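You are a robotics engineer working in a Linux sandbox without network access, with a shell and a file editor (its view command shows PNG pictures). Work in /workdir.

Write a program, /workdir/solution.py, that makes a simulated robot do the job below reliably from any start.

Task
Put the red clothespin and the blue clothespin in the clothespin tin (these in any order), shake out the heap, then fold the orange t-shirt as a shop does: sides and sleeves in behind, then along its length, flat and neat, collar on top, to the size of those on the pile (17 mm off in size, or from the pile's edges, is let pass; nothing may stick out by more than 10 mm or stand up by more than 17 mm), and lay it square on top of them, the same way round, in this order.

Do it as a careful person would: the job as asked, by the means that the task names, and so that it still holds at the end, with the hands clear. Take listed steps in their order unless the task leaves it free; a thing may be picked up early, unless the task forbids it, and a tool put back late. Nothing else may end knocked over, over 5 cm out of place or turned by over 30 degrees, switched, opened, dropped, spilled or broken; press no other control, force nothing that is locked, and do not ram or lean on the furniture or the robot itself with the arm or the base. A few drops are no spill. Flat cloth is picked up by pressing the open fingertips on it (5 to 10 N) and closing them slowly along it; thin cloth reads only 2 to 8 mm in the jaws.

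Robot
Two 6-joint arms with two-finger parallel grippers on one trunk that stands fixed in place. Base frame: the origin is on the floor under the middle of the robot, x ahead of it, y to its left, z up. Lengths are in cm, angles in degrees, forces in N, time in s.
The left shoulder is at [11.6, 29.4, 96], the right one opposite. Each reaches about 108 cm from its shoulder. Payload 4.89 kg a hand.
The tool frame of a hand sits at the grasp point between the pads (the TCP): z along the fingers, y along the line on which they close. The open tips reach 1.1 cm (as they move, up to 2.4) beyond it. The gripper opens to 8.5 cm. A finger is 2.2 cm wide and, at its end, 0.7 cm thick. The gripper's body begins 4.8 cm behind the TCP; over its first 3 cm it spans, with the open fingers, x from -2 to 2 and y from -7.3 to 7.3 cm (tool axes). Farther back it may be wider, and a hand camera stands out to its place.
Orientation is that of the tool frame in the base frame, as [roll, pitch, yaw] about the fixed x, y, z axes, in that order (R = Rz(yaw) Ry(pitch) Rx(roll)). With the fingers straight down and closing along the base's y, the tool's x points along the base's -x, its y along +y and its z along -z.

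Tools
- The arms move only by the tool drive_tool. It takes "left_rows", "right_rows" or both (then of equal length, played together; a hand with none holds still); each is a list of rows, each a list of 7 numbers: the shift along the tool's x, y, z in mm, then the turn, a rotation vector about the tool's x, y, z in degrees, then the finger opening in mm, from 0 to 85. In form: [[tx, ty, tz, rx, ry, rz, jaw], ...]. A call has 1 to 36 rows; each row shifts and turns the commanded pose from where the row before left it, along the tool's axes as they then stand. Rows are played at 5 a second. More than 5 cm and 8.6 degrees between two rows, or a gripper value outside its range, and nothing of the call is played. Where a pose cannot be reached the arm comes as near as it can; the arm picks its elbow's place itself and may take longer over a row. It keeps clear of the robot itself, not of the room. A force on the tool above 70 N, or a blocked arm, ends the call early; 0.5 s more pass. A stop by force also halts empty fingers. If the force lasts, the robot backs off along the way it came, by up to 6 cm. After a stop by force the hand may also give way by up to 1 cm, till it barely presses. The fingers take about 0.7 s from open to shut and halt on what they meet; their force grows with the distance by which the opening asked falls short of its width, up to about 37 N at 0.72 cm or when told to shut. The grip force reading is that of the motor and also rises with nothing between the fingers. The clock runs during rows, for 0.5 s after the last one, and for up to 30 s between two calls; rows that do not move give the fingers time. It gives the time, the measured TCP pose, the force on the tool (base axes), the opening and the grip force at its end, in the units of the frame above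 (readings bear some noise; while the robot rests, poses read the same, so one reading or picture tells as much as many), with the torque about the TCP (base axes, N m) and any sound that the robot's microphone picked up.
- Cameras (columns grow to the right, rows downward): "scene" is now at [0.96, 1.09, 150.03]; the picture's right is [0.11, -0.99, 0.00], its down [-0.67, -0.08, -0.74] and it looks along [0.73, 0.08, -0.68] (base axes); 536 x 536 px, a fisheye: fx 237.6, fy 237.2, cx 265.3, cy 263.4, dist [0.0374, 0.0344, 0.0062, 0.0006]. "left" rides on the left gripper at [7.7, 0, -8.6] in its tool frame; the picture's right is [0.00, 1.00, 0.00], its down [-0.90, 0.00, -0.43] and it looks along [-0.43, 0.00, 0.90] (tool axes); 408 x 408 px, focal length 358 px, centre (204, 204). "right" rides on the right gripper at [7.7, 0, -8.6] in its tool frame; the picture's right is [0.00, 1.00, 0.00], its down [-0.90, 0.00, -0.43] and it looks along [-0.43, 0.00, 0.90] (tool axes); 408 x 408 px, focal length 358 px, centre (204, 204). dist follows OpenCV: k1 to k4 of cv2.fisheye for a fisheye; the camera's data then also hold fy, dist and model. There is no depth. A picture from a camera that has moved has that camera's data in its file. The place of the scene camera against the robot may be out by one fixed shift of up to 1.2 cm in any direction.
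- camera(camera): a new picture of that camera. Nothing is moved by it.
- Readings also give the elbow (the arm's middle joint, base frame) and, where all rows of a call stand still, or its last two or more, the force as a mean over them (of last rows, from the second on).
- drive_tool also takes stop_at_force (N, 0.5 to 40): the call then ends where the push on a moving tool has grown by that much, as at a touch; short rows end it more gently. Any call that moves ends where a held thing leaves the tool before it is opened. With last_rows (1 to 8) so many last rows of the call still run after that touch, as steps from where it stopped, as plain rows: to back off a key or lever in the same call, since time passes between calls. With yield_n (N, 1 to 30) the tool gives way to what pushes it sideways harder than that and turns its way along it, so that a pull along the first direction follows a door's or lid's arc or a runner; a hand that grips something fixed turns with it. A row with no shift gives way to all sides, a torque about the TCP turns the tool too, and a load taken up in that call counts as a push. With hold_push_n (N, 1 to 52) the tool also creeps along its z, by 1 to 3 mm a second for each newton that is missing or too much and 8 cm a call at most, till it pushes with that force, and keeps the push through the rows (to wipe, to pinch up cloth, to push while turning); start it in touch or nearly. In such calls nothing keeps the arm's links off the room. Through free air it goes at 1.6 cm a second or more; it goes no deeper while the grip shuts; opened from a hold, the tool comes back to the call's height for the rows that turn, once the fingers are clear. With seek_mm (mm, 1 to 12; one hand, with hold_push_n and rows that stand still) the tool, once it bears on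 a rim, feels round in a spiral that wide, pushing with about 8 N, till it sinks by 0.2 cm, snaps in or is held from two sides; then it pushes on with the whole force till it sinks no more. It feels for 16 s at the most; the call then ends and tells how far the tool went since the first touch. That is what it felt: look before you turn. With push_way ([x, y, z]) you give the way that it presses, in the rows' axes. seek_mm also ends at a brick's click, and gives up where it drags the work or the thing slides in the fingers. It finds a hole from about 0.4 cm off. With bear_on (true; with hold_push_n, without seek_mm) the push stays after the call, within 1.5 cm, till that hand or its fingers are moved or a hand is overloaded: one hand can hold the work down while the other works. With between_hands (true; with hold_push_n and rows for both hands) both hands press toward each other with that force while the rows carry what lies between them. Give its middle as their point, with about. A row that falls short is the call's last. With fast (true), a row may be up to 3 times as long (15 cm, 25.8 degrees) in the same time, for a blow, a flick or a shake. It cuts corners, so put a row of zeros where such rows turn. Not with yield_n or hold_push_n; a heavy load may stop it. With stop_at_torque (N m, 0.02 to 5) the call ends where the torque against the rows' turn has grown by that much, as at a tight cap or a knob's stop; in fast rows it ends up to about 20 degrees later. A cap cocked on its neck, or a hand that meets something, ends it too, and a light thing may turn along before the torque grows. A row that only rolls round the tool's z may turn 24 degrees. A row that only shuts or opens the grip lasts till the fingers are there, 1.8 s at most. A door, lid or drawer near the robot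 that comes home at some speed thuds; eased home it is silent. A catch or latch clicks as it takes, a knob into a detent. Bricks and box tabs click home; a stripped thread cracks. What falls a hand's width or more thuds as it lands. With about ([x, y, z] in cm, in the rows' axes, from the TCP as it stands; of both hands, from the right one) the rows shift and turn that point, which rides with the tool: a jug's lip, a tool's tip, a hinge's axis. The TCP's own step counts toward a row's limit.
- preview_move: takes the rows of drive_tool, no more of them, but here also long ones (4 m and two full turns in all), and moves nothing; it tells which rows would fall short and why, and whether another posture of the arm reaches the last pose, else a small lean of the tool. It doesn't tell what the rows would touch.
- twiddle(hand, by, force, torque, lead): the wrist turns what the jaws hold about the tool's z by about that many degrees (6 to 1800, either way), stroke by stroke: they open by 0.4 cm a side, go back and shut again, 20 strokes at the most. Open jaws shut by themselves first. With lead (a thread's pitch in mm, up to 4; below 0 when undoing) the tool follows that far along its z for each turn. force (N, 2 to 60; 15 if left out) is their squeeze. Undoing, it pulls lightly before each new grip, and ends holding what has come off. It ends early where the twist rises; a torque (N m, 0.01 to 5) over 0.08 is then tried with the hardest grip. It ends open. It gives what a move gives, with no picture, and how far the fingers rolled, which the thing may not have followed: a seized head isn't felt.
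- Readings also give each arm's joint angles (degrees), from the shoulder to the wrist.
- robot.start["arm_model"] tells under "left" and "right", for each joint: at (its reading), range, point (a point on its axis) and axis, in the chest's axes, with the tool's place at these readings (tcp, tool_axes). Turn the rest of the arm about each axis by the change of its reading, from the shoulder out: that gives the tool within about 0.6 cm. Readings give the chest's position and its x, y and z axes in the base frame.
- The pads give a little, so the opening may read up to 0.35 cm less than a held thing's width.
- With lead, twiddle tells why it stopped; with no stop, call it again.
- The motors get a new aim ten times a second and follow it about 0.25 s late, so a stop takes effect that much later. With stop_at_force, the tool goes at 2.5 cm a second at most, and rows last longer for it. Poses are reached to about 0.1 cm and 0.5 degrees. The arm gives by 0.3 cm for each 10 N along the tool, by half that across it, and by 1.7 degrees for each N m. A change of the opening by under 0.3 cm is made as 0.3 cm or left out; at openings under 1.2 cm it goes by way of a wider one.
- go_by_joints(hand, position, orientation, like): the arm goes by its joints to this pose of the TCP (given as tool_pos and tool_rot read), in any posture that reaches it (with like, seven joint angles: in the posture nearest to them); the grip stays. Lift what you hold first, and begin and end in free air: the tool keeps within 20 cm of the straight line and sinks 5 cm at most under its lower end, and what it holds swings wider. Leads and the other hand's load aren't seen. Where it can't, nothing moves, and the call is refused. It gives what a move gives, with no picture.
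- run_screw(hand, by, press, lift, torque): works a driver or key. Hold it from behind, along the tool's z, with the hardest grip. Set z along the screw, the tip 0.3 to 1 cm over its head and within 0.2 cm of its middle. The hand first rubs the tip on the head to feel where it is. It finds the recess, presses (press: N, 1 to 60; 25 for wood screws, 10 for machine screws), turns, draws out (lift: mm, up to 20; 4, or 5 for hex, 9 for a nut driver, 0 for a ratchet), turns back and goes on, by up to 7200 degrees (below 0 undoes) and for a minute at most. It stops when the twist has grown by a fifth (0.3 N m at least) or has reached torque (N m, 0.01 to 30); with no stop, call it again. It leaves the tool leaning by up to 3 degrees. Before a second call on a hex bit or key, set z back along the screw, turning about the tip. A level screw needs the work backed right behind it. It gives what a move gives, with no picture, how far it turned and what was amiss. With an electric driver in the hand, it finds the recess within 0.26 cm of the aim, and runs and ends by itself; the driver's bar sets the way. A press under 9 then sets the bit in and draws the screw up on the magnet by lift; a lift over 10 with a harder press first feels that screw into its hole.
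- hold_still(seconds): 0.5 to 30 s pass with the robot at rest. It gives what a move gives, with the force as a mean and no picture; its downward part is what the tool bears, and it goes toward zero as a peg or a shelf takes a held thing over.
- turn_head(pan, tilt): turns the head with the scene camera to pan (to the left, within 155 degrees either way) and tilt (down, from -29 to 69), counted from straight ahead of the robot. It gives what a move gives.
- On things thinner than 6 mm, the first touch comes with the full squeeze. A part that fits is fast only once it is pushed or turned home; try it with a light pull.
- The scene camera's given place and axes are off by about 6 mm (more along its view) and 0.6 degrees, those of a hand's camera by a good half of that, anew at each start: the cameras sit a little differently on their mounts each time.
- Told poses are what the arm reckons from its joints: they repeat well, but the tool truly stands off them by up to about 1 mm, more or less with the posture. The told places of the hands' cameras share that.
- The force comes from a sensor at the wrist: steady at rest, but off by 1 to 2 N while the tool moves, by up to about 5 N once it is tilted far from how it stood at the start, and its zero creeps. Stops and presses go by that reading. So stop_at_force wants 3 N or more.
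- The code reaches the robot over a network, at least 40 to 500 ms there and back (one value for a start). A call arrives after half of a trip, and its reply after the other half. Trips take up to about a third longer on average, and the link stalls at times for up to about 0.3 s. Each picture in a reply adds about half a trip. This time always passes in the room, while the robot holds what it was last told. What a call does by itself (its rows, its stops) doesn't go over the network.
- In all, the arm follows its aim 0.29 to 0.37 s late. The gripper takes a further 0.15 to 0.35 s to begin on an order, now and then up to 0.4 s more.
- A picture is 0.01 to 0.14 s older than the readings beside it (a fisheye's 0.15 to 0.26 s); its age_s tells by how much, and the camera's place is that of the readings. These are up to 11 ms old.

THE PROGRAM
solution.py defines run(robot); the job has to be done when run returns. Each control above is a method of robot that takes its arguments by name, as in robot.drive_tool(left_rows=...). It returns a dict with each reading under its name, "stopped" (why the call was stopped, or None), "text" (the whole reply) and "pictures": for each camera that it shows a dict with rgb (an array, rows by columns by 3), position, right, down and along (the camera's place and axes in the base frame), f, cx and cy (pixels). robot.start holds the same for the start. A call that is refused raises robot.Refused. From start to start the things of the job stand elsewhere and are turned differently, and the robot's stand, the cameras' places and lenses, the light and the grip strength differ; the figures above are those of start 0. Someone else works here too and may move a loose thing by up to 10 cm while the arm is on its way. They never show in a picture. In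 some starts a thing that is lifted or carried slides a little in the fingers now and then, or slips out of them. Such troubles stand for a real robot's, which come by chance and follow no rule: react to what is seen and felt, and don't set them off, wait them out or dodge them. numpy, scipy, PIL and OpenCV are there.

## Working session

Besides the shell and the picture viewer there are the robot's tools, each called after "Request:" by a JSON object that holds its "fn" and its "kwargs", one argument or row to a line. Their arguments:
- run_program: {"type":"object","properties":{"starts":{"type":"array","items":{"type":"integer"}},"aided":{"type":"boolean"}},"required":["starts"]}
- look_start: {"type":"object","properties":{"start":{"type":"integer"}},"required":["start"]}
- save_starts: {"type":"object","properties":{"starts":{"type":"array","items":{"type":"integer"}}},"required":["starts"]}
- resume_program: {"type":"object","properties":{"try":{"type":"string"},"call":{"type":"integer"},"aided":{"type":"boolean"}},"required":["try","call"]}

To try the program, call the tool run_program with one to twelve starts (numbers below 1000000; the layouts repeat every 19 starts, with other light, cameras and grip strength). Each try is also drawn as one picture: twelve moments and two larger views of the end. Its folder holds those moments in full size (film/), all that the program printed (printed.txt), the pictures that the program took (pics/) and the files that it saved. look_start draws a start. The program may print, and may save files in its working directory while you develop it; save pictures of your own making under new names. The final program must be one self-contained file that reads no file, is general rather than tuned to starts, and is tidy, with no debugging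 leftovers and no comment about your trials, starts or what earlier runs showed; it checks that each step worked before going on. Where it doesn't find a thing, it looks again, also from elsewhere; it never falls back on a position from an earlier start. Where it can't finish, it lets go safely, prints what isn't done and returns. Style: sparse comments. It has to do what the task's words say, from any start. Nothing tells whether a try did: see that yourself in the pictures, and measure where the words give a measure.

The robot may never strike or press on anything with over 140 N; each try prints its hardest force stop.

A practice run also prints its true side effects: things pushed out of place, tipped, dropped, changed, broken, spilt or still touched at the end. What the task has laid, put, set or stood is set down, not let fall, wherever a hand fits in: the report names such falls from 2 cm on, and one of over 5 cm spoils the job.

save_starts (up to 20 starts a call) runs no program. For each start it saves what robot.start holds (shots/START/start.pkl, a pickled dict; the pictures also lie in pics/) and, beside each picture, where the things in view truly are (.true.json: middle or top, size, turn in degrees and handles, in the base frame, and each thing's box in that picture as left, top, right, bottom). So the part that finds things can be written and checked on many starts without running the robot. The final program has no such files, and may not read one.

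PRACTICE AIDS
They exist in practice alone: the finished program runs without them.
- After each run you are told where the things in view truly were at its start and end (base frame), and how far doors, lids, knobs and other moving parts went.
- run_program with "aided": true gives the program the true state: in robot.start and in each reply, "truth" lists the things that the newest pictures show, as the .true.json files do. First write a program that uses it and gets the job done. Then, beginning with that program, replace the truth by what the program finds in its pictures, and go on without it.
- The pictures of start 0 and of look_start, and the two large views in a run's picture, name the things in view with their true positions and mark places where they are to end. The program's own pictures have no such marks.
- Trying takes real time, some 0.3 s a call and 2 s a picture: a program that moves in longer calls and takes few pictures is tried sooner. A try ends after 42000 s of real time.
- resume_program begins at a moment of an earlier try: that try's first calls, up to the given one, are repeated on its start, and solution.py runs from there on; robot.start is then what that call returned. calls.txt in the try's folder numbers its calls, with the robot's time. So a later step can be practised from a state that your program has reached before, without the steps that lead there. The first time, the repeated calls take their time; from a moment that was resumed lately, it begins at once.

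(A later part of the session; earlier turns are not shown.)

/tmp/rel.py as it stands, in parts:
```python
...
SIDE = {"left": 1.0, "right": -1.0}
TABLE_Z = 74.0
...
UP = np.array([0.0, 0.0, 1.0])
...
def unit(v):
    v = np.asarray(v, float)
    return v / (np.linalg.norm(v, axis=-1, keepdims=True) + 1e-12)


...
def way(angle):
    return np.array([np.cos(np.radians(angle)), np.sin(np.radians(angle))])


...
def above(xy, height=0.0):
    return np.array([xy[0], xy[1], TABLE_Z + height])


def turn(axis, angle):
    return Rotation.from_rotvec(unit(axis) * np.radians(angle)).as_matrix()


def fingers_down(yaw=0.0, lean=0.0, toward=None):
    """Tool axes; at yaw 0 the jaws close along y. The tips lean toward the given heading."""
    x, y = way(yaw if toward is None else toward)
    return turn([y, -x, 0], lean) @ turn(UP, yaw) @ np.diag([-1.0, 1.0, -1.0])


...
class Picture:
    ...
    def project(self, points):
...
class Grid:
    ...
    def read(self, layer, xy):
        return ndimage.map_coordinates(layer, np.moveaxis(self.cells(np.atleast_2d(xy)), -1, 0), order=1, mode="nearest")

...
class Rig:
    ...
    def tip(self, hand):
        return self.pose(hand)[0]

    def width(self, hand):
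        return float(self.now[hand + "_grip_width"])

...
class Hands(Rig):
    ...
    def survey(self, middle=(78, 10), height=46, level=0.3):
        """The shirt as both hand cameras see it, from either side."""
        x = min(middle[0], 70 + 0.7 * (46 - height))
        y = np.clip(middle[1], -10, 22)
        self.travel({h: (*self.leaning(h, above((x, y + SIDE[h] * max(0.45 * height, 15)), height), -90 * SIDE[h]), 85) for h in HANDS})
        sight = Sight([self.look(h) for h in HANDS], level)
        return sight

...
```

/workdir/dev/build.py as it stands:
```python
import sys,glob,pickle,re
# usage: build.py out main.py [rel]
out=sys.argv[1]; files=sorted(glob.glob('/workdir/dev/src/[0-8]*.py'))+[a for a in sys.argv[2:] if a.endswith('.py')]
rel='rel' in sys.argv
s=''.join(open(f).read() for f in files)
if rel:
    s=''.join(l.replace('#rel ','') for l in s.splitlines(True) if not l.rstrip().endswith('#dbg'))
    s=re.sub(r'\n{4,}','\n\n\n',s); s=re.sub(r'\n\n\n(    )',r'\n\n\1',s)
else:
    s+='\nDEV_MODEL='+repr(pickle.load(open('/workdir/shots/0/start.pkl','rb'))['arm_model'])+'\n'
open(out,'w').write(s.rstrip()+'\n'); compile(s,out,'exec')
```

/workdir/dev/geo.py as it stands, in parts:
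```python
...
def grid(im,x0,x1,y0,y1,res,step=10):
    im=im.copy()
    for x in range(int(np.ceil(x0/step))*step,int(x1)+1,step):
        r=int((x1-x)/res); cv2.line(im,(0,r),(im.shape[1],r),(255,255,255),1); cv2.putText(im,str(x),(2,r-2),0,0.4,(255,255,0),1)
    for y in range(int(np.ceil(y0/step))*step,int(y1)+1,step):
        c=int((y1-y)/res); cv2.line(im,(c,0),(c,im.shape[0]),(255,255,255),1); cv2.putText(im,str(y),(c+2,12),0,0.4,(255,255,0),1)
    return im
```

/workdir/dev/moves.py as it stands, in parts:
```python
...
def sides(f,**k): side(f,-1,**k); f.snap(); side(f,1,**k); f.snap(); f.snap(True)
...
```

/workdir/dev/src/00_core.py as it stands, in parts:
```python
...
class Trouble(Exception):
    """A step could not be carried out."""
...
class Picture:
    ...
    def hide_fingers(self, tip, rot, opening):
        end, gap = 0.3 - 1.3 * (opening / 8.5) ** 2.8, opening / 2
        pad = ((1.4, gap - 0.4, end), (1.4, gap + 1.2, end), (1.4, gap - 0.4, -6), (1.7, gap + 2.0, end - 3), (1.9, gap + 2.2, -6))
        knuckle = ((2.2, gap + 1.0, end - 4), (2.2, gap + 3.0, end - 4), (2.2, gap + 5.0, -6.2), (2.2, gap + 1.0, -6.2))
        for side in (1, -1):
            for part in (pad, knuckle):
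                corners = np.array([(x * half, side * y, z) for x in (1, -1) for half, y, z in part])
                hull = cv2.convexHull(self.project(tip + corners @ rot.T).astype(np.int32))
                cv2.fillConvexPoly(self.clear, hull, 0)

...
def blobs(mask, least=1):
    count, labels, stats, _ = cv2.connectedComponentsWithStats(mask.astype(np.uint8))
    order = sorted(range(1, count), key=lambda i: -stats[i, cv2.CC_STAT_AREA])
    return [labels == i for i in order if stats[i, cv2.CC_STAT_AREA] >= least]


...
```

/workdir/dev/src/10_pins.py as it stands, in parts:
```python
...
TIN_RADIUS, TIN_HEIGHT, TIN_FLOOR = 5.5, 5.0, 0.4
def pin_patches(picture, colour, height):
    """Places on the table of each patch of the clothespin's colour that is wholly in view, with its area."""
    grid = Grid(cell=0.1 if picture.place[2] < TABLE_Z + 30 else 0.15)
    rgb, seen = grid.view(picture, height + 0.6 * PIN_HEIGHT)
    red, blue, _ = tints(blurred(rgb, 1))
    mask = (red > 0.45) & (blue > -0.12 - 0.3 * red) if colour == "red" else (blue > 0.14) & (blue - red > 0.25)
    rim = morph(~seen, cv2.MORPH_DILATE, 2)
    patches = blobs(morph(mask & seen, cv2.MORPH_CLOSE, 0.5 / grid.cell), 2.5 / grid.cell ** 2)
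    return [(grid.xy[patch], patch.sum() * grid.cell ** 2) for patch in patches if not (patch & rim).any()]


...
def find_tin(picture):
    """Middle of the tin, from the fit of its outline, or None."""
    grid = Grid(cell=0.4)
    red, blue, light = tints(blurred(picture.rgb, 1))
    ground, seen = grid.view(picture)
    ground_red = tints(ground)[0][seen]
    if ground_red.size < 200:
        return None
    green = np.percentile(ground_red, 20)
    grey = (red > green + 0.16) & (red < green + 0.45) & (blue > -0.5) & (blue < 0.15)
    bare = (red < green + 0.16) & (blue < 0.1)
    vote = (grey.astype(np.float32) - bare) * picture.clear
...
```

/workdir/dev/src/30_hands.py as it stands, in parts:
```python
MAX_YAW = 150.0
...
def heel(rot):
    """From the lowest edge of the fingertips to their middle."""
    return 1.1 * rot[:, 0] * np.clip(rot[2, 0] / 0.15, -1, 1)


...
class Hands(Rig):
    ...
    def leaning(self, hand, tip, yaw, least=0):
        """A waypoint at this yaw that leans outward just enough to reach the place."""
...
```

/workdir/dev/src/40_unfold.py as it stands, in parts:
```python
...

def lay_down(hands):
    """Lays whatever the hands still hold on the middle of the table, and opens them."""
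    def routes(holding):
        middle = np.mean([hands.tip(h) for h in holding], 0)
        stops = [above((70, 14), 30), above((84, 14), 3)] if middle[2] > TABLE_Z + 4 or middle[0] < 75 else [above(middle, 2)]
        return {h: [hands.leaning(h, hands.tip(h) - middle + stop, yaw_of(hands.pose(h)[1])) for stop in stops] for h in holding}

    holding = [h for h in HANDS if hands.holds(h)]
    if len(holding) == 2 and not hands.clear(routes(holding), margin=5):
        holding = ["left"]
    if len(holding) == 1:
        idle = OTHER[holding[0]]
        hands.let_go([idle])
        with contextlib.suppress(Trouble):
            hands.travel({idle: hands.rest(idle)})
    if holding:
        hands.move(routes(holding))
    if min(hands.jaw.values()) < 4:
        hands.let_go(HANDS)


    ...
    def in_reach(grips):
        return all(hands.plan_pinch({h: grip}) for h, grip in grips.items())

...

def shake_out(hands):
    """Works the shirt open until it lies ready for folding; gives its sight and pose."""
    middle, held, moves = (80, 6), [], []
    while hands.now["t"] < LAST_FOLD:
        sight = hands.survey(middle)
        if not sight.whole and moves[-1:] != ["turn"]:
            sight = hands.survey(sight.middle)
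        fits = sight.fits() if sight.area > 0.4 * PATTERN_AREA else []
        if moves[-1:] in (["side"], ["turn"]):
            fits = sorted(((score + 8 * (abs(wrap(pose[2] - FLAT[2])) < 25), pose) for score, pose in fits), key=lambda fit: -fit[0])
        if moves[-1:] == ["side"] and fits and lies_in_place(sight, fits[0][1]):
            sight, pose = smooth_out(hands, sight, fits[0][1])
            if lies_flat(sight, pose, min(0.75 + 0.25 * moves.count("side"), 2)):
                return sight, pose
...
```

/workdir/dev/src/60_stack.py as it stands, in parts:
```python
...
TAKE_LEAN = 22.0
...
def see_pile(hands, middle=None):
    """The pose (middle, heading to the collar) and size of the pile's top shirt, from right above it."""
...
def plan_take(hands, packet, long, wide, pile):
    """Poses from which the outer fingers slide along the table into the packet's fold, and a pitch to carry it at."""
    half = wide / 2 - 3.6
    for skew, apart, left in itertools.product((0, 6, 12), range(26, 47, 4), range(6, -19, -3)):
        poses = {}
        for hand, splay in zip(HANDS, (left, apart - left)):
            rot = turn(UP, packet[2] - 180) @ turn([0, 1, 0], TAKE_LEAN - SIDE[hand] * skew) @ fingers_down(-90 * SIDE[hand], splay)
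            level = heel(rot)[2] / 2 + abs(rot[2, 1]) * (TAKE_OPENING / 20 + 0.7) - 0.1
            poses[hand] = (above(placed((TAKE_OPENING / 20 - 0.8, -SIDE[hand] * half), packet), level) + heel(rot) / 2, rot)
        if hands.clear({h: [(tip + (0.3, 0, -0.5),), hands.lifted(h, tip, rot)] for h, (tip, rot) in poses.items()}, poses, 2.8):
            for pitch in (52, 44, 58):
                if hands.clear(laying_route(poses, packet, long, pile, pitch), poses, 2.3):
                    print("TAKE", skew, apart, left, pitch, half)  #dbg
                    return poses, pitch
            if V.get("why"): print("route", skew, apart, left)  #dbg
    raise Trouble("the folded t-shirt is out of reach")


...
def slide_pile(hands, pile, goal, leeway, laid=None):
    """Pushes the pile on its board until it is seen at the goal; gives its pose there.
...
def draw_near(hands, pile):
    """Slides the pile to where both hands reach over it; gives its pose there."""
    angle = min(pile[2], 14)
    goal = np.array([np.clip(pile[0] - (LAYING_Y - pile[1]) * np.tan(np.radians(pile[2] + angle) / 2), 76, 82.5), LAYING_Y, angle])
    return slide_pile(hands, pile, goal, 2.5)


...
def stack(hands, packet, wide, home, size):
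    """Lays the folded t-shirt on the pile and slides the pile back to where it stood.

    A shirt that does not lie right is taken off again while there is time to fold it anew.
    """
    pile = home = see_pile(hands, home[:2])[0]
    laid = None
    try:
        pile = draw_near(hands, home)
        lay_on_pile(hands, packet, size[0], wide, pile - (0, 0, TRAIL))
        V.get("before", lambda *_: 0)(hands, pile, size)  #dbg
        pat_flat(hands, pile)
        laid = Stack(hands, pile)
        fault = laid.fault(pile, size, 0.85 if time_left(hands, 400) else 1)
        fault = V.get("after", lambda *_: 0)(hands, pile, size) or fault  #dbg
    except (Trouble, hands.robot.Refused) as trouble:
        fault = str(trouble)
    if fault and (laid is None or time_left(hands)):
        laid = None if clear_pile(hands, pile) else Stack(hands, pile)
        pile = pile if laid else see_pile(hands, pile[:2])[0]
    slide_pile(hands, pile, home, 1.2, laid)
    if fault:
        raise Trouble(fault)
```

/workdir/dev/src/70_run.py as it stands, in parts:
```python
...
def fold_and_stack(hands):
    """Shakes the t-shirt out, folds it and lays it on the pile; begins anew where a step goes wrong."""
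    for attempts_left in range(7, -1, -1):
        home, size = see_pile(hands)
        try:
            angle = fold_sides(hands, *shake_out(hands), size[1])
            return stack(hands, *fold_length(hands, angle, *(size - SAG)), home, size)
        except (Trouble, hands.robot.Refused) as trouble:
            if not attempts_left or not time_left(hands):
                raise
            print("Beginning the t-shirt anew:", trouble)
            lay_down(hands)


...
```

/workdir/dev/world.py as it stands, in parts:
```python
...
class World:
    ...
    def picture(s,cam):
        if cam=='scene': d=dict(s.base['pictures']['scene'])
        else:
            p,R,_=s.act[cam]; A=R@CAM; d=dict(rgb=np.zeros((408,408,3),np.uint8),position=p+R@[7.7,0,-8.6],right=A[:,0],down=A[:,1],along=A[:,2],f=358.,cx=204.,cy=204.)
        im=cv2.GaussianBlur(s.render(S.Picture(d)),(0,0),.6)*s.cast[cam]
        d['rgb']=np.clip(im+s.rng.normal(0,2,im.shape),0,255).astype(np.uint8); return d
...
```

```bash
cd /workdir; python3 dev/build.py /tmp/rel.py rel; wc -l /tmp/rel.py; grep -n "dbg\|#rel\|V\.\|V\[\|time\.\|pickle\|show(\|truth\|DEV_\|T0\|open(" /tmp/rel.py; cat > /tmp/lint.py <<'E'
import ast,sys,builtins,symtable,re,collections
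s=open(sys.argv[1]).read(); t=ast.parse(s)
top=symtable.symtable(s,'x','exec'); G={x.get_name() for x in top.get_symbols() if x.is_assigned() or x.is_imported() or x.is_namespace()}
def walk(tb):
    for x in tb.get_symbols():
        if x.is_global() and x.is_referenced() and x.get_name() not in G and not hasattr(builtins,x.get_name()): print('UNDEF',tb.get_name(),x.get_name())
    for c in tb.get_children(): walk(c)
walk(top)
loads=collections.Counter([n.id for n in ast.walk(t) if isinstance(n,ast.Name) and isinstance(n.ctx,ast.Load)]+[n.attr for n in ast.walk(t) if isinstance(n,ast.Attribute) and isinstance(n.ctx,ast.Load)])
for g in G:
    if not loads[g]: print('unused global',g)
for n in ast.walk(t):
    if isinstance(n,ast.FunctionDef):
        if not loads[n.name] and not n.name.startswith('__'): print('unused def',n.name)
        L={m.id for m in ast.walk(n) if isinstance(m,ast.Name) and isinstance(m.ctx,ast.Load)}
        S={m.id for m in ast.walk(n) if isinstance(m,ast.Name) and isinstance(m.ctx,ast.Store)}|{a.arg for a in n.args.args}
        for v in S-L-{'_','self'}: print('unused local',n.name,v)
    if isinstance(n,ast.Attribute) and isinstance(n.ctx,ast.Store) and not loads[n.attr]: print('unused attr',n.attr)
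print('longest',sorted(map(len,s.splitlines()))[-12:], sum(len(l)>130 for l in s.splitlines()))
E
python3 /tmp/lint.py /tmp/rel.py; grep -n "#" /tmp/rel.py; grep -n "print(" /tmp/rel.py; sed -n 1,25p /tmp/rel.py
```

```text
1723 /tmp/rel.py
unused local find_tin light
longest [136, 136, 136, 138, 138, 143, 144, 144, 145, 146, 148, 149] 19
603:# Half the shirt's outline: along it from the hem, and across from its middle.
1453:ROUNDING = np.array([0.95, 0.75])  # the pile's round edges make it look this much smaller
1454:SAG = np.array([1.95, 0.5])  # a packet grows by this much when it is hung from its fold
1455:TRAIL = 2.2  # a hanging packet turns this many degrees less than the hands
1589:        collar_end = Sight(self.pictures, PILE_HEIGHT + 0.8).edge  # it lies lower than the rest
1310:            print("Taking hold anew:", trouble)
1707:            print("Beginning the t-shirt anew:", trouble)
1720:        print(f"Not done: {' and '.join(undone)} ({trouble})")
import contextlib
import copy
import itertools

import cv2
import numpy as np
from scipy import ndimage, optimize, spatial, stats
from scipy.spatial.transform import Rotation

HANDS = ("left", "right")
OTHER = {"left": "right", "right": "left"}
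SIDE = {"left": 1.0, "right": -1.0}
TABLE_Z = 74.0
TABLE = (58.0, 126.0, -59.0, 59.0)
TIP = 2.4
GIVE = 0.03
UP = np.array([0.0, 0.0, 1.0])


class Trouble(Exception):
    """A step could not be carried out."""


def unit(v):
    v = np.asarray(v, float)
```

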